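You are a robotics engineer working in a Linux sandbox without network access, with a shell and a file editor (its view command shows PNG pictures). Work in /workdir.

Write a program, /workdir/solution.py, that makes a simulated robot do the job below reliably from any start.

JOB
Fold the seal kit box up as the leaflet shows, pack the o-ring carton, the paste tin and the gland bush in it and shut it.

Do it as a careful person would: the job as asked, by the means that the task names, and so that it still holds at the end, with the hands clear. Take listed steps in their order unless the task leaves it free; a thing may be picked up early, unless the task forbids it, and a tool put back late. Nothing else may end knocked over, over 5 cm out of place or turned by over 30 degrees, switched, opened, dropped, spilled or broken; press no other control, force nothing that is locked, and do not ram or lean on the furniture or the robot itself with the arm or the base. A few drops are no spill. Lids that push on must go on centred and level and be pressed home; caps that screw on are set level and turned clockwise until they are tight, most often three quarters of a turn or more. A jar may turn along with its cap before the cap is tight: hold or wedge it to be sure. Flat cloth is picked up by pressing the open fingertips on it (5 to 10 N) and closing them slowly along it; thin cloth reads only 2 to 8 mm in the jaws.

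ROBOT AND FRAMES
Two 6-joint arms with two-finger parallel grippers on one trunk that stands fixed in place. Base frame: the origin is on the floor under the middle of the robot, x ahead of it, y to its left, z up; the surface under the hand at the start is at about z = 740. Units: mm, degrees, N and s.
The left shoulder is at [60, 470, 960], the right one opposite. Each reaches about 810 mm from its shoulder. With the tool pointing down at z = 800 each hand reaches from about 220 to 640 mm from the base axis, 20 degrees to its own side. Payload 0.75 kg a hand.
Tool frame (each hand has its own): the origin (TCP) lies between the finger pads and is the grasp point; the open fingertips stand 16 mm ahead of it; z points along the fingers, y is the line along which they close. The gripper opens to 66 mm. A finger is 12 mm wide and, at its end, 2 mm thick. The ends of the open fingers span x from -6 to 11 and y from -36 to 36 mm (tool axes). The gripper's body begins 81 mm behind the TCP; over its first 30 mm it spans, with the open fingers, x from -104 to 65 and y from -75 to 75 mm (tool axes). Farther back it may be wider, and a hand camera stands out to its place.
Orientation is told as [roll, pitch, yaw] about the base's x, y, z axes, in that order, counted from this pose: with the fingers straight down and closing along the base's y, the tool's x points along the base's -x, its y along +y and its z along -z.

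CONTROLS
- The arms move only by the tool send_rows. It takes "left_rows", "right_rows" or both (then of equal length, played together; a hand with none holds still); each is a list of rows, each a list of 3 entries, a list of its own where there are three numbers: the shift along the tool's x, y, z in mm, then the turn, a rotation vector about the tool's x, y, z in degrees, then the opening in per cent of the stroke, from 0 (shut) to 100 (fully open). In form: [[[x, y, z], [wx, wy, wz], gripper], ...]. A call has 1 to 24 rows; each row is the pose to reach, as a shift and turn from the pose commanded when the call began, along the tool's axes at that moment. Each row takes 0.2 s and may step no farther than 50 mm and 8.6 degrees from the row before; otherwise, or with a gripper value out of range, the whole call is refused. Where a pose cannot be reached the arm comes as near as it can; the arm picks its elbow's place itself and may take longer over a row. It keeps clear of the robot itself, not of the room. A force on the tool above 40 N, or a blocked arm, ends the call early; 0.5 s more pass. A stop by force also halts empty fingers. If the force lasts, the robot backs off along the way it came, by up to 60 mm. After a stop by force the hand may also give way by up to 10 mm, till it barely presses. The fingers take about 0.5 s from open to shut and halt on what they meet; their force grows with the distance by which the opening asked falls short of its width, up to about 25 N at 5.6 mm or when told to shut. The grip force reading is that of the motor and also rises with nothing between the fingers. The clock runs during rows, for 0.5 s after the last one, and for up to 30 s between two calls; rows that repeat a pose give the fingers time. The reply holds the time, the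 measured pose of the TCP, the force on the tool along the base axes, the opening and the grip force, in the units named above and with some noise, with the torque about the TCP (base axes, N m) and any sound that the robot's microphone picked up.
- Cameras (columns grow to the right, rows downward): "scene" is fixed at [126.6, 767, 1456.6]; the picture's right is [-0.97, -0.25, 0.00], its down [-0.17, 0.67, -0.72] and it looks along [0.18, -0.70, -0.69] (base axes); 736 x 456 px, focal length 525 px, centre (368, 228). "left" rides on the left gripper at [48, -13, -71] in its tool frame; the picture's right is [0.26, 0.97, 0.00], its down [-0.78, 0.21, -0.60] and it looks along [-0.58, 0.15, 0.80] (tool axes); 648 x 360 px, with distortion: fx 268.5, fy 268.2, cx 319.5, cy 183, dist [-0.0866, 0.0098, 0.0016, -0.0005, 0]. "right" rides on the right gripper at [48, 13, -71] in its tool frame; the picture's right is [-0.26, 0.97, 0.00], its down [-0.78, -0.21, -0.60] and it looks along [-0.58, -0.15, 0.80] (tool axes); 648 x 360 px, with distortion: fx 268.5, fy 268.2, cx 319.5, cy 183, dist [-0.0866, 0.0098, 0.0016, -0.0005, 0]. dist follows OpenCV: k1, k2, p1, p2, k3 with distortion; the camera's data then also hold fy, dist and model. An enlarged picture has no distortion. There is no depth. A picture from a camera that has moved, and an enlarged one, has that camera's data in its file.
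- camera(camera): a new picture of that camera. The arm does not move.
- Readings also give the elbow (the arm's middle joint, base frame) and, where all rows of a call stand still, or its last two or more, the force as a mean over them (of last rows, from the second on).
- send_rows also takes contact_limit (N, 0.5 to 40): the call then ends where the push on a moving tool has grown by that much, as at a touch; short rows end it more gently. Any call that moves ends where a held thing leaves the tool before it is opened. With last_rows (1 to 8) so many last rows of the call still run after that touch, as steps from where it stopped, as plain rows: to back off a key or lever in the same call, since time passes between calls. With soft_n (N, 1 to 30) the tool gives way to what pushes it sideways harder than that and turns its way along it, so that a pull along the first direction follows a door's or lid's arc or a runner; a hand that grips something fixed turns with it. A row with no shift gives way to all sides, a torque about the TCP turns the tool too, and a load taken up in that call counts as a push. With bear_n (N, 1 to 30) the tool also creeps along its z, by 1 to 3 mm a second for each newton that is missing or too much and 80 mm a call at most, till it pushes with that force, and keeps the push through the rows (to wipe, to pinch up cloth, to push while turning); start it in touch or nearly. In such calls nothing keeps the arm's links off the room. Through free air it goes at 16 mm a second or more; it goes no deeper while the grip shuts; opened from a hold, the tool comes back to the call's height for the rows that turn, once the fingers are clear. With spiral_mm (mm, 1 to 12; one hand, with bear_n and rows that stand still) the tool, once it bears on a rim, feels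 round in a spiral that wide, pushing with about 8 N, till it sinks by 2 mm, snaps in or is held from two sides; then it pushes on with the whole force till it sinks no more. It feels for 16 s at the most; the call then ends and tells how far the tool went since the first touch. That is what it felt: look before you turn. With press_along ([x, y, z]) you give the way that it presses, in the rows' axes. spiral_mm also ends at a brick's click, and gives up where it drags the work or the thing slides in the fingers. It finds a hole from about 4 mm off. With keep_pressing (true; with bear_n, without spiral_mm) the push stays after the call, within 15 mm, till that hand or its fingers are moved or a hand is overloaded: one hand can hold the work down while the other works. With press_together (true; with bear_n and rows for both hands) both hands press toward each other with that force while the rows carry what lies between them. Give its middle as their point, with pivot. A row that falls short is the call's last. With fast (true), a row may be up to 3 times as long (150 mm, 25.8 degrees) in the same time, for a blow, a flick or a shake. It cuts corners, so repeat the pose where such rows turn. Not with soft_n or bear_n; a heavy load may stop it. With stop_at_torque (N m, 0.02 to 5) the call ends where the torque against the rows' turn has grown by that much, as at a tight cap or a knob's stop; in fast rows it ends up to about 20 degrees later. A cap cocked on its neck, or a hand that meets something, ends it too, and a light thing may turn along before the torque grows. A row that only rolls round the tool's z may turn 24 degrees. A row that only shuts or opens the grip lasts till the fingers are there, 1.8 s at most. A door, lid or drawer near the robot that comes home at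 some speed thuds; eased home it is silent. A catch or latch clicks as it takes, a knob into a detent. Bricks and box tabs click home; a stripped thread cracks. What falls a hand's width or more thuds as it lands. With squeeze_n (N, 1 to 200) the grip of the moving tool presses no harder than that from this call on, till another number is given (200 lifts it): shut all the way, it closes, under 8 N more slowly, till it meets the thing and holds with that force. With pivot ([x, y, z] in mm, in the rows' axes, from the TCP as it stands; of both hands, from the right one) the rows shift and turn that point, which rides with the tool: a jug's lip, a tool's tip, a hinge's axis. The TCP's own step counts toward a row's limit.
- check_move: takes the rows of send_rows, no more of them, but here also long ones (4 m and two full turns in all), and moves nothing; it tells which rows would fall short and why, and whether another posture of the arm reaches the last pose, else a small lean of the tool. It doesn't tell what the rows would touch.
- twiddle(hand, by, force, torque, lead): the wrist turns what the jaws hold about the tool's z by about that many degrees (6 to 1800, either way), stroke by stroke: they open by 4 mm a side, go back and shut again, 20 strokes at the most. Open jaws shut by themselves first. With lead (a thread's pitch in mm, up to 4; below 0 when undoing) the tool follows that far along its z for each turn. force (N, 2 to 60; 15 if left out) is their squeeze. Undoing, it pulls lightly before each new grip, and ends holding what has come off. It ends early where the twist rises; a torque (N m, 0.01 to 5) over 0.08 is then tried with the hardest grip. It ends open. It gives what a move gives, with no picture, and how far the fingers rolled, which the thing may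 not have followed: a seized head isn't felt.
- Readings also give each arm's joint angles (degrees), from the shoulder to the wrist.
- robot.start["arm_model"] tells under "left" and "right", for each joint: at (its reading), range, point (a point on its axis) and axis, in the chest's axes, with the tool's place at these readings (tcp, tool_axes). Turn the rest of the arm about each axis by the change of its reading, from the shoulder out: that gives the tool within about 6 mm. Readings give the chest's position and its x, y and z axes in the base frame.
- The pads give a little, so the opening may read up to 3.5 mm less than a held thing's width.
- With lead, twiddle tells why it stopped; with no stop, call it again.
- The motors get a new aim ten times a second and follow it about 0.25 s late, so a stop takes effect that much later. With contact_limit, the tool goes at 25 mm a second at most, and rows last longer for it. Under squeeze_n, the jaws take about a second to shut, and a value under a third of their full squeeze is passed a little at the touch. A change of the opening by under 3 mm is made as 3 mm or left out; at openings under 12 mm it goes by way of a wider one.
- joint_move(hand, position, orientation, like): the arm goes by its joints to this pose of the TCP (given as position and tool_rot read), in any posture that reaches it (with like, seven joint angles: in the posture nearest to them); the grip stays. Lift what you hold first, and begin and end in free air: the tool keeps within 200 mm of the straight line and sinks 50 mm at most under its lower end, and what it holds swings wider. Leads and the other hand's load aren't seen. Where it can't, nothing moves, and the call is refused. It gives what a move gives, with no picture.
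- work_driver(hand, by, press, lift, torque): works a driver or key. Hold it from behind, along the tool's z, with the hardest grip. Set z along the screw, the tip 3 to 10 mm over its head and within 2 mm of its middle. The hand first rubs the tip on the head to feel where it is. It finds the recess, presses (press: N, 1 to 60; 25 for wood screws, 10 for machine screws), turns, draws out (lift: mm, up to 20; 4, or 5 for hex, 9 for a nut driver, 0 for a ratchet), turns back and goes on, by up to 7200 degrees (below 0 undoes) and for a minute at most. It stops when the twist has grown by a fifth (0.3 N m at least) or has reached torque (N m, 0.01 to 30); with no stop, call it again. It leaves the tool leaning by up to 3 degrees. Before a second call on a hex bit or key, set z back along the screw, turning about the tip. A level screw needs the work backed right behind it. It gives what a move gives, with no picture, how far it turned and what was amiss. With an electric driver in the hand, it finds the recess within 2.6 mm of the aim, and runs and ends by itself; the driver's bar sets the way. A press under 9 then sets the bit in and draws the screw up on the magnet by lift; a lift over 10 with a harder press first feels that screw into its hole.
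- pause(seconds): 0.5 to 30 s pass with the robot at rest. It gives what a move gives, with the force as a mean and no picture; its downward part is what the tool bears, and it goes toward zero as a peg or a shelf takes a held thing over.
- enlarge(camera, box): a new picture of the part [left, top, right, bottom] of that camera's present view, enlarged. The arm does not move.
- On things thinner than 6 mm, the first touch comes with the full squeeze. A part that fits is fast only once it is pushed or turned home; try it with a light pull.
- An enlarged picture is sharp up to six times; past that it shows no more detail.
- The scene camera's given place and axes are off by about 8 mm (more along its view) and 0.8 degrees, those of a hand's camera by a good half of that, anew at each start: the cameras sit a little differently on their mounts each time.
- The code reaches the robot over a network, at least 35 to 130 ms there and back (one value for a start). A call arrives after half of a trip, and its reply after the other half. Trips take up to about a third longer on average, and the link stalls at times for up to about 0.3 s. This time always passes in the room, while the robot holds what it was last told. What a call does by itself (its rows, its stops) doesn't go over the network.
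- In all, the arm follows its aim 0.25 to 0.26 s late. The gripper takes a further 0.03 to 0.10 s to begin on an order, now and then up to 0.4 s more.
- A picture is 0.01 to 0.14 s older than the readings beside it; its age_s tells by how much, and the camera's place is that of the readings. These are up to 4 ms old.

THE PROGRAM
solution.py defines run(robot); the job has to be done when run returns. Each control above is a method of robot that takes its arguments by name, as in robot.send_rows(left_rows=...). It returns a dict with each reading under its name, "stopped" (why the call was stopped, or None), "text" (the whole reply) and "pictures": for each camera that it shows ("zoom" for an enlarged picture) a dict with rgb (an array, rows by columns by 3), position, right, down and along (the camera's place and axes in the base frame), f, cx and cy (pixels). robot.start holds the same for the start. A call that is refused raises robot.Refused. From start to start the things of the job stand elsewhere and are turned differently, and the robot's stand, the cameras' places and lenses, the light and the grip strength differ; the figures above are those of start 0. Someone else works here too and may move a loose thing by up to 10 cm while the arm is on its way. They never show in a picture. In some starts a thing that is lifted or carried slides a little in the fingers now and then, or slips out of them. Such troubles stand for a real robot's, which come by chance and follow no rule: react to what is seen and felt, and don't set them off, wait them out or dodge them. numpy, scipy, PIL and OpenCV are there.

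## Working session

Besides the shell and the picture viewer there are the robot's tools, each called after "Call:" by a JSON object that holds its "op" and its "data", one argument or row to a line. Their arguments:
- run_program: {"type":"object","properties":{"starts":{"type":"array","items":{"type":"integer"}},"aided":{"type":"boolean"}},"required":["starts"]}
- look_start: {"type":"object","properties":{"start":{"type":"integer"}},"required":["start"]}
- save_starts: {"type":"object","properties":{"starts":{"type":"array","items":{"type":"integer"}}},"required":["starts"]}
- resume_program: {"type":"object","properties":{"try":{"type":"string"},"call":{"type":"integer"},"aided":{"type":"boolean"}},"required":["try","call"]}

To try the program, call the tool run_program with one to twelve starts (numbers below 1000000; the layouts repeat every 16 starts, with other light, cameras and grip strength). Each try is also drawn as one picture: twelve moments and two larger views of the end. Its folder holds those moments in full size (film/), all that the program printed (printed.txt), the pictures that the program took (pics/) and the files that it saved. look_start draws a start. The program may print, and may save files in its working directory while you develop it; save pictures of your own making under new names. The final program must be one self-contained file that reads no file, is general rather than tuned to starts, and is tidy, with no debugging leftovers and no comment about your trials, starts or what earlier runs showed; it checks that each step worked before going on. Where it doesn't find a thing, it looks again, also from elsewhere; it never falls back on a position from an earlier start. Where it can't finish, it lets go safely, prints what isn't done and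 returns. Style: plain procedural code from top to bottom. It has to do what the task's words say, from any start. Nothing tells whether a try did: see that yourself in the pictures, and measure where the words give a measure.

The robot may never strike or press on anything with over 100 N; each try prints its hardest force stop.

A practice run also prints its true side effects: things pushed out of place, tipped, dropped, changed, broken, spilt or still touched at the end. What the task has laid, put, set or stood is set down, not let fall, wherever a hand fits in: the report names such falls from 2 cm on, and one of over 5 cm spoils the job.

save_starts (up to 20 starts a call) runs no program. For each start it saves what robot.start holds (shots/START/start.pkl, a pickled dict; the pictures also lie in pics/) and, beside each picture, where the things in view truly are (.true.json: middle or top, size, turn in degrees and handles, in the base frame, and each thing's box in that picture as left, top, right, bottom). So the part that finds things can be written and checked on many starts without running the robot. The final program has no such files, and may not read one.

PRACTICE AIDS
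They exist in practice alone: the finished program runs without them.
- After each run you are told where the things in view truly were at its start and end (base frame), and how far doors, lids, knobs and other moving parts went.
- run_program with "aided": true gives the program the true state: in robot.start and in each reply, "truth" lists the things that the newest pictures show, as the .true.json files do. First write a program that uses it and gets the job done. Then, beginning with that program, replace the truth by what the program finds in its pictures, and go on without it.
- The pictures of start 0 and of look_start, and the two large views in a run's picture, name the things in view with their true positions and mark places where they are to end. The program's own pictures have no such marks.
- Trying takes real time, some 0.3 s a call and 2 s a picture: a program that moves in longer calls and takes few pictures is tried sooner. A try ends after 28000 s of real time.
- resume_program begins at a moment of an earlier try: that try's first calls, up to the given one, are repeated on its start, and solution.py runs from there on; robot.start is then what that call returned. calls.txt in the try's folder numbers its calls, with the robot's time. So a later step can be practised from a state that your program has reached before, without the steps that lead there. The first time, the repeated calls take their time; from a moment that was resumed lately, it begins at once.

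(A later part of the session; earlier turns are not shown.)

```bash
cd /workdir; cat dev/h_front.py dev/i_lid.py
```

```text
# ---------------------------------------------------------------- the front wall

INSIDE_SPOTS = [(0, 20), (-30, 30), (30, 30), (0, 45), (-30, 50)]


def strip_angles():
    return np.array([S["angles"][k] for k in STRIP])


def on_strip(angles, u, radius, out=0.0):
    """In the box's frame: a point off the inner wall's outer face, at a distance from its crease."""
    return tf(panel_poses(np.eye(4), dict(zip(STRIP, angles)))["inner"], [u, -139.4 - radius, -out])


def across(point, tilt, hold, finger, width):
    """Pose astride the front wall, tilted outward, with the outer (1) or inner (-1) fingertip at a point of the box."""
    return jaw(S["box"] @ pose(NONE, rz(-90)), rz(90) @ point, -tilt, hold, finger, width)


def plan_strip(poses, width, tilts, spots):
    """The right hand's way of doing a run of poses, and the left hand's hold on the floor meanwhile."""
    things = [(s, 2) for s in box_shape(STRIP, True)] + [(s, 3) for s in item_shapes()]
    for cant in (0, 14, -14, 26, -26):
        for tilt in tilts:
            for u in spots:
                for side in (1, -1):
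                    qs = postures("right", poses(u, tilt, (side, cant)), width, things)
                    holder = qs and plan_holder("left", INSIDE_SPOTS, swept("right", qs, width))
                    if holder:
                        return u, tilt, (side, cant), holder
    return None


def raise_front():
    """With a finger under its end, swing the front strip up against the sides."""
    start = strip_angles()

    def at(u, tilt, hold, share, out=0.0):
        bent = start + (np.array([93, 16, 16]) - start) * [min(1.0, share * 1.15), share, share]
        edge, slope = on_strip(bent, u, 51.2, out), max(bent.sum(), 90 - tilt)
        under = min(20.0, (on_strip(start, u, 51.2)[2] - 4) / sin(max(start.sum(), 90 - tilt)))
        return across(edge + under * np.array([0, cos(slope), -sin(slope)]), tilt, hold, 1, 66)

    def before(*way):
        return pose(-24 * S["box"][:3, 1]) @ at(*way, 0)

    def poses(*way):
        return [raised(before(*way), 35), before(*way)] + [at(*way, s) for s in (0, 0.3, 0.6, 1)]
    *way, holder = with_room(lambda: plan_strip(poses, 66, (40, 48, 30), (0, -25, 25, -50, 50)))
    h = "right"
    hold_down("left", holder, 27)
    go(h, ik(h, raised(before(*way), 35)), 100)
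    settle(h)
    play({h: through(h, [before(*way)] + [at(*way, s) for s in np.linspace(0, 1, 17)])})
    note("raised", tr())
    take_readings(S["robot"].pause(seconds=15))
    play({h: through(h, [at(*way, s) for s in np.linspace(1, 0.5, 7)] + [at(*way, 0.5, 10), at(*way, 0.5, 10) @ pose([0, 0, -35])])})
    lift_off("left")
    S["angles"]["front"] = 50.0
    look("front", (S["box"], dict(S["angles"], front=start[0])))


def roll_front():
    """The inner finger rolls the inner wall over the ears while the outer one backs the front wall; then they clamp it home."""
    start, wide = strip_angles(), 34.0
    knots = np.array([start, [91, *start[1:] + 5], [91, max(45, start[1] + 10), start[2] + 14], [91, 90, start[2] + 20]])

    def over(u, tilt, hold, stage, out=0.0):
        bent = [np.interp(stage, range(4), k) for k in knots.T]
        return across(on_strip(bent, u, 12, out + np.interp(stage, [0, 0.8, 1, 2], [16, 6, 4, 2])), tilt, hold, -1, wide)

    def down(u, tilt, hold, stage):
        width, height, lean_by = (np.interp(stage, range(4), k) for k in ([wide - 4, 27, 27, 24], [45, 38, 26, 15], [1, 0.8, 0.3, 0]))
        return across(np.array([u, np.interp(stage, [0, 1], [-90, -81]), height - width * sin(tilt * lean_by)]), tilt * lean_by, hold, 1, width), width

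    def poses(*way):
        return [raised(over(*way, 0, 12), 45)] + [over(*way, s) for s in range(4)] + [down(*way, s)[0] for s in range(4)]
    *way, holder = with_room(lambda: plan_strip(poses, wide, (24,), (0,)))
    h = "right"
    hold_down("left", holder, 28)
    go(h, ik(h, raised(over(*way, 0, 12), 45)), wide / 0.66)
    settle(h)
    play({h: through(h, [over(*way, 0, 12)] + [over(*way, s) for s in np.linspace(0, 1, 8)], step=8)})
    finger = [4.5, -way[2][0] * wide / 2, 16]
    show(h, "over", finger)
    for stage, force in zip((1.2, 1.5, 1.8, 2.1, 2.4, 2.7, 3, 3, 3, 3), (6, 9, 11, 12, 13, 14, 16, 19, 22, 25)):
        push = S["box"][:3, :3] @ rx(np.interp(stage, [1, 2, 3], [45, 18, 5])) @ (-UP * force)
        play({h: [(ik(h, over(*way, stage)), wide / 0.66, push)] * 2})
        show(h, f"f{force}", finger)
        if tf(inv(S["box"]) @ here(h), finger)[2] < 46:
            break
    for stages in np.linspace(0, 3, 13)[1:].reshape(4, 3):
        play({h: [(ik(h, T), (w - 1) / 0.66, -UP * np.interp(s, [0, 1, 2], [force * 0.5, 3, 0])) for s in stages for T, w in [down(*way, s)]]})
        show(h, "down")
    T = aimed(h)
    for rise in (3, 7, 11, 15, 19, 23):
        play({h: [(ik(h, raised(T, rise)), 0, UP * rise / 3)] * 3}, squeeze_n=200)
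        show(h, f"up{rise}")
        if S[h]["width"] < 9.5:
            break
    seat(h, T, rise)
    play({h: [(ik(h, T), 0, -UP * 6)] * 2 + [(ik(h, T), 40, NONE)] * 4 + through(h, [T @ pose([0, 0, -60])], 40)})
    show(h, "free")
    lift_off("left")
    look_at_roll()


def look_at_roll():
    """See whether the double wall stands or has sprung open."""
    sprung = [(S["box"], dict(S["angles"], front=55.0, top=top, inner=30.0)) for top in (5.0, 45.0)]
    S["angles"].update(dict.fromkeys(LOCKED, 89.7))
    look("inner", *sprung)
    if is_rolled(S["angles"]):
        S["angles"].update(dict.fromkeys(LOCKED, 89.7))


def press_ridge(u):
    """Press on top of the double wall till its tabs are home."""
    def plan():
        for tilt in (0, 12, -12, 22, -22):
            for h in HANDS[::-1]:
                for side in (1, -1):
                    T = jaw(S["box"], [u, -77, 55 + SKIN], tilt, (side, 0), 1, 0)
                    qs = postures(h, [raised(T, 25), T], 0, neighbours(STRIP + FRONT_EARS))
                    if qs:
                        return h, qs
    h, qs = with_room(plan)
    park(OTHER[h])
    go(h, qs[0], 0)
    play({h: through(h, [raised(fk(h, qs[1]), 7)], step=6)})
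    settle(h)
    for f in (0, 5, 10, 15, 20, 24, 28):
        play({h: [(qs[1], 0, -UP * f)] * 3})
        show(h, f"ridge{f}")
    take_readings(S["robot"].pause(seconds=15))
    show(h, "held")
    lift_off(h)
    look_at_roll()


# ---------------------------------------------------------------- the back wall and the lid

def plan_rock(turns):
    """A hold on the double front wall with which the tray can be turned about the back wall's crease."""
    for cant in (0, 14, -14, 26, -26):
        for h in HANDS:
            for u in (0, -35, 35):
                for side in (1, -1):
                    T = across(np.array([u, -78, 26]), 0, (side, cant), 1, 0)
                    grasp = inv(S["box"]) @ T
                    things = [(s, 4) for s in item_shapes()]
                    ends = [rocked(S["box"], a) @ grasp @ pose([0, 0, -50]) for a in (0, turns[-1])]
                    way = np.concatenate([np.linspace(a, b, 6) for a, b in zip((0, *turns), turns)])
                    if postures(h, [rocked(S["box"], a) @ grasp for a in way], 10, things) and postures(h, ends, 34, things):
                        return h, grasp
    return None


def rock(tilts):
    """Take the tray by its double wall and turn it about the back wall's crease, which is kept down on the table.

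    With two tilts, it is held at the first till the crease sets, and then eased back to the second."""
    turns = np.array(tilts) - floor_tilt()
    h, grasp = with_room(lambda: plan_rock(turns))
    start = S["box"]
    crease = tf(start, [0, 81.6, 0])

    def rows(a, b, force):
        poses = [rocked(start, c) @ grasp for c in np.linspace(a, b, int(abs(b - a) / 4) + 2)]
        return [(ik(h, T), 0, np.r_[-UP * force, np.cross(crease - tf(T, TIP), -UP * force) / 1000]) for T in poses]

    park(OTHER[h])
    go(h, ik(h, start @ grasp @ pose([0, 0, -50])), 34 / 0.66)
    play({h: through(h, [start @ grasp @ pose([0, 0, -35])], step=8)})
    settle(h)
    play({h: through(h, [start @ grasp], step=7) + [(ik(h, start @ grasp), 0, NONE)] * 4}, squeeze_n=200)
    note("rock: width", S[h]["width"], tr())
    if 5 < S[h]["width"] < 14 and play({h: rows(0, turns[0], 3)}) and len(turns) > 1:
        take_readings(S["robot"].pause(seconds=20))
        note("held", S[h]["width"], tr())
        play({h: rows(*turns, 1)})
        S["angles"]["back"] = 40.0
    note("rocked", S[h]["width"], tr())
    let_go(h, 34, 50)
    flat, tipped = footing(), rocked(footing(), max(S["angles"]["back"], 20))
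    S["box"], other = (tipped, flat) if tilts[-1] else (flat, tipped)
    look("back", (other, S["angles"]))


def on_lid(back, lid, out=3.0):
    """In the box's frame: a point off the lid's outer face, near its front."""
    return tf(panel_poses(np.eye(4), {"back": back, "lid": lid})["lid"], [0, 257, -out])


def on_flap(lid, flap, out=4.5):
    """In the box's frame: a point off the flap's outer face, with the back wall upright."""
    return tf(panel_poses(np.eye(4), {"back": 90, "lid": lid, "flap": flap})["flap"], [0, 309, -out])


def plan_shut():
    """The left hand's way of pushing the lid over, and the right hand's hold on the front wall and way of tucking the flap."""
    back, lid, flap = (S["angles"][k] for k in ("back", "lid", "flap"))
    stages = [(back, lid, 30), (back, lid, 14), (max(back, 60), lid, 6), (88, lid + 6, 4), (90, max(lid, 30)), (90, 56),
              (90, 66), (90, 73), (90, 80), (90, 90)]
    tucks = [on_flap(56, min(flap, 90), 30), on_flap(56, min(flap, 90), 12), on_flap(56, 102), on_flap(66, 102), on_flap(73, 102), on_flap(79, 99)]
    things = [(s, 3) for s in item_shapes()]
    for tilt, other in ((0, 0), (12, 0), (-12, 0), (0, 12), (0, -12), (12, 12), (-12, -12), (22, 12), (-22, -12)):
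        for side in (1, -1):
            poses = [S["box"] @ tip_at(on_lid(*stage), ry(-tilt) @ rx(-cant) @ lean(0, 0, 90 * side))
                     for stage, cant in zip(stages, (50, 50, 48, 42, 40, 38, 38, 38, 38, 25))]
            qs = postures("left", poses, 0, things)
            for turned in (1, -1) if qs else ():
                T = jaw(S["box"], [0, -81, 54 + SKIN], other, (turned, 40), 1, 0)
                pushes = [tip_at(tf(S["box"], p), T[:3, :3]) for p in tucks]
                hold = postures("right", [raised(T, 25), T], 0, things + swept("left", qs[4:6], 0))
                if hold and all(postures("right", [P], 0, things + swept("left", [q], 0)) for P, q in zip(pushes, [qs[5]] * 2 + qs[5:])):
                    return poses, hold, pushes
    return None


def shut_lid():
    """The left hand pushes the lid over while the right one holds the front wall, and then tucks the flap in behind it."""
    poses, hold, pushes = with_room(plan_shut)
    h, o = "left", "right"
    park(h)
    go(o, hold[0], 0)
    play({o: through(o, [raised(fk(o, hold[1]), 7)], step=6)})
    settle(o)
    play({o: [(hold[1], 0, -UP * f) for f in (0, 0, 4, 8, 12, 12)]})
    show(o, "hold")
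    go(h, ik(h, poses[0]), 0)
    settle(h)
    for i, T in enumerate(poses[1:6]):
        play({h: through(h, [T], step=8, push=-UP * np.interp(i, [2, 4], [0, 2]))})
        show(h, f"lid{i}", TIP)
    lift_off(o)
    play({o: through(o, pushes[:2], step=8)})
    show(o, "before", TIP)
    play({o: through(o, pushes[2:3], step=4)})
    show(o, "tucked", TIP)
    for T, P in zip(poses[6:9], pushes[3:]):
        A, B = aimed(h), aimed(o)
        play({h: [(ik(h, blend(A, T, s)), 0, -2 * UP) for s in np.linspace(0, 1, 6)[1:]],
              o: [(ik(o, blend(B, P, s)), 0, NONE) for s in np.linspace(0, 1, 6)[1:]]})
        show(h, "down", TIP); show(o, "down", TIP)
    lift_off(o)
    show(h, "free", TIP)
    for f in (2, 5, 9, 14, 19, 24):
        play({h: through(h, [poses[-1]], step=5, push=-UP * f) + [(ik(h, poses[-1]), 0, -UP * f)] * 2})
        show(h, f"home{f}", TIP)
    take_readings(S["robot"].pause(seconds=20))
    show(h, "held", TIP)
    lift_off(h)
    show(h, "off", TIP)
    ajar = [(S["box"], dict(S["angles"], back=back, lid=lid)) for back, lid in ((S["angles"]["back"], S["angles"]["lid"]), (55.0, 45.0), (80.0, 70.0))]
    S["angles"].update(back=88.5, lid=92.0, flap=87.0)
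    look("lid", *ajar)
```

```bash
cd /workdir; cat dev/j_pack.py dev/k_job.py dev/z_dev.py; echo ------; cat dev/x38.py; echo -----; cat dev/x39.py
```

```text
# ---------------------------------------------------------------- packing

SQUEEZE = {"o-ring carton": 7, "paste tin": 12, "gland bush": 12}
TRAY_SPOTS = sorted(product(range(-48, 49, 12), range(-40, 45, 12)), key=lambda s: -s[0] - 1.5 * s[1])
HANDY_SPOTS = sorted(product(range(260, 480, 30), range(-260, -140, 25)), key=lambda s: np.hypot(s[0] - 330, s[1] + 200))
SLACK = 9           # how much wider than a thing the fingers open in the tray


def item_grasp(T, R):
    """Tool pose with the fingertips on both sides of a thing, just over what it stands on."""
    return pose(T[:3, 3] + UP * (10 + 5 * abs(R[2, 0])) - R @ [4.5, 0, 10], R)


def carry_poses(A, B):
    """From a grasp up, over the tray's walls and down to another."""
    high = [pose(T[:3, 3] - T[:3, 2] * (TABLE + 85 - T[2, 3]) / -T[2, 2], T[:3, :3]) for T in (A, B)]
    return [A, *(blend(*high, s) for s in np.linspace(0, 1, 7)), B]


def ways_to_pick(name):
    """For each hand, tilt and roll with which a thing can be set down: the grasps, at that tilt or a little more, that take it."""
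    start, things, ways = S["items"][name], [(s, 4) for s in item_shapes(name)], {}
    for h, tilt, roll in product(HANDS[::-1], (0, 12, 24, 36), (0, 180)):
        bearings = homeward(h, start[:3, 3]) + np.array(sorted(range(-90, 91, 10), key=abs))
        grasps = [item_grasp(start, lean(b, tilt, roll)) for b in (yaw_of(start) + np.array([0, 180]) if name == "o-ring carton" else bearings)]
        ways[h, tilt, roll] = [T for T in grasps if postures(h, [T, T @ pose([0, 0, -40])], 66, things, 0)][::3]
    return {(h, tilt, roll): grasps + ways.get((h, tilt + 12, roll), []) for (h, tilt, roll), grasps in ways.items()}


def way_to(name, picks, point):
    """The hand, its poses and the thing's pose at the end, for taking a thing to a point in the tray or on the bench."""
    width, others, to_box = ITEMS[name][1] + SLACK, item_shapes(name), inv(S["box"])
    things, tips, inside = [(s, 3) for s in box_shape(standing=True) + others], join(*fingers(width))[2], in_tray(pose(point))
    for turn, h in product((0, 15, -15, 30, -30, 45, -45, 60, -60), HANDS[::-1]):
        bearing = yaw_of(S["box"]) + 15 * round((homeward(h, point) - yaw_of(S["box"])) / 15) + turn
        end = pose(point, rz(bearing))
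        body = moved(end, ITEM_SHAPES[name])
        if inside and (np.abs(tf(to_box, body[2])[:, :2] - [0, 2]) > [72, 62]).any() or any(gap(body, s) < 6 for s in others):
            continue
        if not inside and any(gap(body, s) < 30 for s in others + box_shape() + [s for s, _ in S["fixtures"]]):
            continue
        for (hand, tilt, roll), grasps in picks.items():
            if hand == h and grasps:
                T = item_grasp(end, lean(bearing, tilt, roll))
                low = np.array([p for p in tf(to_box @ T, tips) if p[2] < 56])
                if (not inside or (np.abs(low[:, :2]) < [80, 71]).all()) and postures(h, [T], width, things):
                    for A in grasps:
                        if postures(h, [A], 66, things, 0) and postures(h, carry_poses(A, T), width, things, 0):
                            return h, carry_poses(A, T), end
    return None


def plan_packing(names):
    """A way of packing the first of some things, as far into the tray as can be, that leaves room for the others."""
    name, start = names[0], S["items"][names[0]]
    if start.tobytes() not in S["picks"]:
        S["picks"][start.tobytes()] = ways_to_pick(name)
    ways = (way_to(name, S["picks"][start.tobytes()], tf(S["box"], [*spot, CARD])) for spot in TRAY_SPOTS)
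    for way in islice(filter(None, ways), 6):
        S["items"][name] = way[2]
        rest = len(names) == 1 or plan_packing(names[1:])
        S["items"][name] = start
        if rest:
            return way
    return None


def find_item(name):
    """Look for a thing where it was last seen, then all over the bench; tell whether it was found."""
    last, views = S["items"].pop(name, pose([420, -130, TABLE])), []
    spots = [last[:2, 3], last[:2, 3], (300, -140), (450, -150), (590, -150), (450, 20), S["box"][:2, 3], (300, 20)]
    for i, spot in enumerate(spots):
        views += survey("left" if i == 1 or spot[1] > 0 and i else "right", spot, 280 if i < 2 else 340)
        barred = [S["fixtures"][1][0]] + item_shapes()
        area = np.r_[last[:2, 3] - 25, last[:2, 3] + 25] if i == 0 else (190, -380, 740, 330)
        T, score = seek(name, views, area, barred=barred) if views else (None, 0)
        note("item", name, i, T if T is None else T[:2, 3], score)
        if score > (0.5 if i < 3 and not in_tray(last) else 0.35):
            S["items"][name] = raised(T, CARD * in_tray(T))
            return True
    return False


def is_packed(name):
    """Whether a thing lies on the tray's floor, clear of where the wings and the tuck flap go."""
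    body = moved(inv(S["box"]) @ S["items"][name], ITEM_SHAPES[name])
    return (np.abs(body[2][:, :2] - [0, 4]) < [75, 69]).all()


def carry(h, name, poses):
    """Take a held thing from the first pose through the others; tell whether it got there."""
    for leg in (poses[1:2], poses[2:-1], [poses[-1] @ pose([0, 0, -26])], poses[-1:]):
        if leg[0] is poses[-1]:
            settle(h)
        if not play({h: through(h, leg, step=6 if len(leg) == 1 else 14)}, resume=0) or not is_held(h, name):
            return False
    return True


def is_held(h, name):
    return abs(S[h]["width"] - ITEMS[name][1] + 1) < 5


def move_item(name, h, poses, end):
    """Take a thing and set it down elsewhere; if it meets something on the way, it is put back."""
    start = S["items"][name]
    park(OTHER[h])
    go(h, ik(h, poses[0] @ pose([0, 0, -60])), 100)
    T, score = seek(name, [take_picture(h)], np.r_[start[:2, 3] - 20, start[:2, 3] + 20], start[2, 3])
    note("over", name, T[:2, 3] - start[:2, 3], score)
    if score < 0.3 or apart(T, start)[0] > 5:
        return
    play({h: through(h, [poses[0] @ pose([0, 0, -28])], step=8)})
    settle(h)
    play({h: through(h, poses[:1], step=6)})
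    play({h: [(S[h]["aim"], 0, NONE)] * 8}, resume=0, squeeze_n=SQUEEZE[name])
    note("grasp", name, S[h]["width"])
    if is_held(h, name) and carry(h, name, poses):
        S["items"][name] = end
    elif is_held(h, name):
        nearest = min(range(2, len(poses) - 1), key=lambda i: apart(poses[i], here(h))[0])
        carry(h, name, [here(h), *poses[nearest::-1]])
    note("carried", S[h]["width"], S["items"][name] is end)
    let_go(h, min(66, max(ITEMS[name][1], S[h]["width"]) + SLACK - 1), 70)
    look("floor")


def put_aside():
    """Move the loose thing that is most in the box's way to where it is easy to take; tell whether there was one."""
    unhandy = [k for k, T in S["items"].items() if not in_tray(T) and (T[1, 3] > -130 or T[0, 3] > 500)]
    for name in sorted(unhandy, key=lambda k: -S["items"][k][1, 3]):
        picks = find_item(name) and ways_to_pick(name)
        way = picks and next(filter(None, (way_to(name, picks, np.r_[spot, TABLE]) for spot in HANDY_SPOTS)), None)
        if way:
            note("aside", name, way[2][:2, 3])
            move_item(name, *way)
            return True
    return False


def pack(name):
    for _ in range(6):
        if not find_item(name):
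            raise Failed(f"the {name} was not found")
        if is_packed(name):
            return
        names = [name] + [k for k in ITEMS if k != name and k in S["items"] and not is_packed(k)]
        move_item(name, *with_room(lambda: plan_packing(names), (350, 55, 8), 15))
    raise Failed(f"the {name} could not be packed")


# ---------------------------------------------------------------- the job

def fold_sides():
    flat = [key for key in ("far", "near") if S["angles"][key] < 80]
    if len(flat) == 2 and not plan_stroke("far") and plan_stroke("near"):
        flat.reverse()
    for i, key in enumerate(flat):
        S["wish"] = {"near": (395, 200, 3), "far": (370, 210, 5)}[key] if i else None
        fold(key, overfold, 148, 85)
        mark(key)


def fold_ears():
    S["wish"] = (370, 210, 5)
    for key in ("far back ear", "near back ear", *FRONT_EARS):
        fold(key, fold_ear, 148, 80)


def fold_front():
    presses = 0
    for _ in range(10):
        if S["angles"]["front"] < 35:
            start_crease("inner")
            mark("started")
            raise_front()
        elif not is_rolled(S["angles"]):
            mark("raised")
            S.update(wish=(345, 60, 20), clicks=0)
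            roll_front()
        elif presses == 0 or presses < 3 and S["clicks"] < 2:
            mark("rolled")
            press_ridge((0, -48, 48)[presses])
            presses += 1
        else:
            return
    raise Failed("the double wall does not stay up")


def fold_back():
    S["wish"] = (390, 70, 3)
    for _ in range(4):
        if floor_tilt() > 25:
            return
        rock((96, 56))
    raise Failed("the back wall's crease does not set")


def fold_lid_flaps():
    for key, peak, least in (("far wing", 150, 83), ("near wing", 150, 83), ("flap", 138, 74)):
        fold(key, overfold, peak, least)
        mark(key)


def pack_all():
    for _ in range(3):
        if floor_tilt() > 5:
            rock((0,))
    if floor_tilt() > 5:
        raise Failed("the tray does not lie flat")
    for name in ITEMS:
        pack(name)
        mark(name)


def shut_box():
    for _ in range(3):
        shut_lid()
        angles = S["angles"]
        if angles["back"] > 80 and angles["back"] + angles["lid"] > 173 and min(angles[k] for k in family("lid")) > 60:
            return
    raise Failed("the lid does not stay shut")


STEPS = (("finding the box", find_blank), ("finding the things", find_things), ("folding the sides up", fold_sides),
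         ("folding the ears in", fold_ears), ("rolling the front wall", fold_front), ("folding the back wall up", fold_back),
         ("folding the wings and the flap in", fold_lid_flaps), ("packing", pack_all), ("shutting the lid", shut_box))


def withdraw():
    """Let go of whatever the hands hold or press on, and take them away."""
    for h in HANDS:
        try:
            if here(h)[2, 3] < TABLE + 170:
                let_go(h, min(66, S[h]["width"] + 20))
            park(h)
        except (Failed, S["robot"].Refused) as trouble:
            print(trouble)


def do_step(step):
    """Do a step, starting it anew from a fresh look if it goes wrong; tell what went wrong last, if it was not done."""
    for attempt in range(3):
        try:
            if attempt and step is not find_blank:
                look("floor")
            return step()
        except (Failed, S["robot"].Refused) as trouble:
            reason = str(trouble)
            note("TROUBLE", reason)
            S.update(wish=None, spare=0)
            withdraw()
    return reason


def run(robot):
    begin(robot)
    for i, (_, step) in enumerate(STEPS):
        reason = do_step(step)
        if reason:
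            print(f"Stopped because {reason}. Not done: {', '.join(name for name, _ in STEPS[i:])}.")
            return
    withdraw()
    print("The box is folded, packed and shut.")
import pickle, copy, base64, faulthandler, sys, os
np.set_printoptions(precision=1, suppress=True, linewidth=170)
_print = print
def note(*a):
    with open("notes.txt", "a") as f: _print(*a, file=f)
print = note
class Dev:
    """Wraps the robot: numbers the calls, keeps the replies, and saves checkpoints."""
    def __init__(s, robot, n0=0, limit=900):
        faulthandler.dump_traceback_later(limit, exit=True, file=sys.__stderr__)
        s.r, s.n, s.start, s.Refused, s.last, s.marks, s.truth = robot, n0, robot.start, robot.Refused, robot.start, {}, {}
        s.note(robot.start); s.log = []
    def note(s, r):
        s.fresh = {t["name"].replace("seal kit box ", ""): t for t in r.get("truth", [])}; s.truth.update(s.fresh)
    def __getattr__(s, k):
        f = getattr(s.r, k)
        def g(**kw):
            r = f(**kw); s.n += 1; s.last = r; s.note(r)
            if k == "send_rows":
                for h in HANDS:
                    if h + "_rows" in kw: s.log.append(dict(n=s.n, h=h, told=S[h]["told"].copy(), rows=kw[h + "_rows"], T=read_pose(h, r), j=r[h + "_joint angles"], F=r[h + "_contact_force"], M=r[h + "_torque"], stopped=r["stopped"], aim=S[h]["aim"], drag=S[h]["drag"]))
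            for line in r["text"].split("\n"):
                if any(w in line for w in ("sound", "click", "thud", "hear")): print("  SOUND", s.n, line)
            return r
        return g
def mark(name):
    d = S["robot"]; d.marks[name] = (d.n, copy.deepcopy({k: v for k, v in S.items() if k != "robot"}))
    pickle.dump(d.marks, open("marks.pkl", "wb")); pickle.dump(d.log, open("log.pkl", "wb")); print("MARK", name, "call", d.n, "t", d.last.get("t"))
def restore(robot, limit=900):
    n, st = pickle.loads(base64.b64decode(STATE)); S.update(st); S["robot"] = Dev(robot, n, limit)
    for h in HANDS: S[h].setdefault("trim", NONE); S[h].setdefault("unsure", False)
SHORT = {"left side": "near", "right side": "far", "left front ear": "nearF", "right front ear": "farF", "left back ear": "nearB", "right back ear": "farB", "front wall": "front", "wall top": "top", "inner wall": "inner", "back wall": "back", "lid": "lid", "lid flap": "flap", "left lid wing": "nearW", "right lid wing": "farW"}
def tr():
    f = S["robot"].fresh; b = f.get("seal kit box")
    return " ".join(f"{SHORT[k]}={t['now']:.1f}" for k, t in sorted(f.items()) if k in SHORT and abs(t["now"]) > 0.5) + (f" box {b['centre']} {b['yaw']} t{b['tilt']}" if b else "")
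def true_box():
    b = S["robot"].truth["seal kit box"]; return pose([b["centre"][0], b["centre"][1], TABLE], rz(b["yaw"]))
def show(h, tag="", tip=(4.5, 0, 16)):
    B = inv(S["box"]); a, m = tf(B @ aimed(h), tip), tf(B @ here(h), tip)
    print(f"#{S['robot'].n}", tag, h[0], "at", m, "err", m - a, "F", B[:3, :3] @ S[h]["force"], "w", S[h]["width"], "|", tr())
def snap(size=300): pass
def snap2(size=300):
    sc = S["robot"].start["pictures"].get("scene") or S["scene"]
    d = tf(S["box"], [0, 30, 40]) - sc["position"]; z = d @ sc["along"]
    x, y = sc["f"] * (d @ sc["right"]) / z + sc["cx"], sc["f"] * (d @ sc["down"]) / z + sc["cy"]
    w = size * sc["f"] / z; hh = w * 0.62
    x, y = np.clip(x, w, 736 - w), np.clip(y, hh, 456 - hh)
    S["robot"].enlarge(camera="scene", box=[int(x - w), int(y - hh), int(x + w), int(y + hh)]); print("  snap", S["robot"].n, tr())
LONG = {"left side": "near", "right side": "far", "left front ear": "near front ear", "right front ear": "far front ear", "left back ear": "near back ear", "right back ear": "far back ear", "front wall": "front", "wall top": "top", "inner wall": "inner", "back wall": "back", "lid": "lid", "lid flap": "flap", "left lid wing": "near wing", "right lid wing": "far wing"}
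def true_state(t, angles):
    """Box pose and angles from a truth dict, in the calibrated frame."""
    angles = dict(angles, **{n: t[k]["now"] for k, n in LONG.items() if k in t})
    P = panel_poses(np.eye(4), angles); a, b = [], []
    for k, n in LONG.items():
        if k in t and "ear" not in n and "wing" not in n: a.append(tf(P[n], [*PANELS[n][1], 1.5])); b.append(t[k]["pivot"])
    if "seal kit box" in t: a.append([0, 0, 1.5]); b.append(t["seal kit box"]["centre"])
    if len(a) < 2: return None, angles
    a, b = np.array(a), np.array(b)
    tilt = t["seal kit box"]["tilt"] if "seal kit box" in t else floor_tilt()
    R = np.eye(4) if tilt < 4 else rocked(np.eye(4), tilt)
    a = tf(R, a)[:, :2]; b = b[:, :2]; A, B = a - a.mean(0), b - b.mean(0)
    yaw = np.degrees(np.arctan2((A[:, 0] * B[:, 1] - A[:, 1] * B[:, 0]).sum(), (A * B).sum()))
    return S.get("M", np.eye(4)) @ pose([*(b.mean(0) - rz(yaw)[:2, :2] @ a.mean(0)), 740], rz(yaw)) @ R, angles
def tie():
    b = S["robot"].truth["seal kit box"]; S["M"] = S["box"] @ inv(pose([*b["centre"][:2], 740], rz(b["yaw"])))
def where(): return f"box {S['box'][:3, 3]} {yaw_of(S['box']):.1f} tilt {floor_tilt():.1f}"
def note_truth(key):
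    t = S.pop("seen", {}); S["looks"] = S.get("looks", 0) + 1
    line = f"look {S['looks']} {key} call {S['robot'].n} t {S['robot'].last.get('t')} clear {S['clearness']:.2f} {where()} " + " ".join(f"{SHORT[k]}={S['angles'][n]:.0f}" for k, n in LONG.items() if abs(S["angles"][n]) > 1.5)
    box, angles = true_state(t, S["angles"]) if t else (None, None)
    if box is not None:
        d = inv(rocked(box, -np.degrees(np.arctan2(-box[2, 1], box[2, 2])))) @ footing()
        line += f" || OFF {d[0, 3]:.1f} {d[1, 3]:.1f} {yaw_of(d):.1f} " + " ".join(f"{SHORT[k]}:{S['angles'][n]:.0f}/{angles[n]:.0f}" for k, n in LONG.items() if abs(S["angles"][n] - angles[n]) > 3)
    pickle.dump(dict(box=box, angles=angles, truth=t, key=key, est=(S["box"], S["angles"]), n=S["robot"].n), open(f"look_{S['looks']:03d}.pkl", "wb"))
    note(line); S["robot"].marks[f"look{S['looks']}"] = (S["robot"].n, copy.deepcopy({k: v for k, v in S.items() if k != "robot"}))
_look = look
def look(key, *others):
    S["seen"] = {}; S["tag"] = (S.get("looks", 0) + 1, key); S["guesses"] = copy.deepcopy([(S["box"], S["angles"]), *others])
    try: _look(key, *others)
    finally: S["tag"] = None

_take_picture = take_picture
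def take_picture(h, *a):
    v = _take_picture(h, *a); d = S["robot"]; S.setdefault("seen", {}).update(d.fresh)
    rec = {k: x for k, x in v.items() if k not in ("rgb", "free")}
    rec.update(png=cv2.imencode(".png", v["rgb"])[1], width=S[h]["width"], n=d.n, truth=d.fresh, tag=S.get("tag"), state={k: copy.deepcopy(S[k]) for k in ("box", "angles", "items", "left", "right", "M", "guesses") if k in S})
    pickle.dump(rec, open(f"view_{d.n:04d}.pkl", "wb"))
    return v
def steps(first, last=99):
    import traceback
    try:
        for _, step in STEPS[first:last]:
            reason = do_step(step)
            if reason: note("END", reason); _print("NOT DONE", step.__name__, reason); mark("end"); return
            if step is find_blank and S["robot"].truth: tie()
            mark(step.__name__)
        withdraw(); _print("DONE")
    except Exception: note("END", traceback.format_exc()[-900:]); _print("CRASH"); mark("end")
------
def run(robot):
    begin(Dev(robot, 0, 3000)); steps(0)
-----
class Stop(Exception): pass
def seat(h, T, rise):
    H = here(h)
    T = pose(H[:3, 3] - T[:3, 3]) @ T
    play({h: [(ik(h, T), 0, NONE)] * 5}, squeeze_n=10); show(h, "light")
    for f in (6, 10, 14, 17, 20, 23, 26, 29):
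        if S["clicks"] >= 2: break
        if not play({h: [(ik(h, T), 0, -UP * f)] * 3}): break
        show(h, f"seat{f}")
    raise Stop
def run(robot):
    restore(robot); S.update(clicks=0, wish=None)
    try: roll_front()
    except Stop: pass
```

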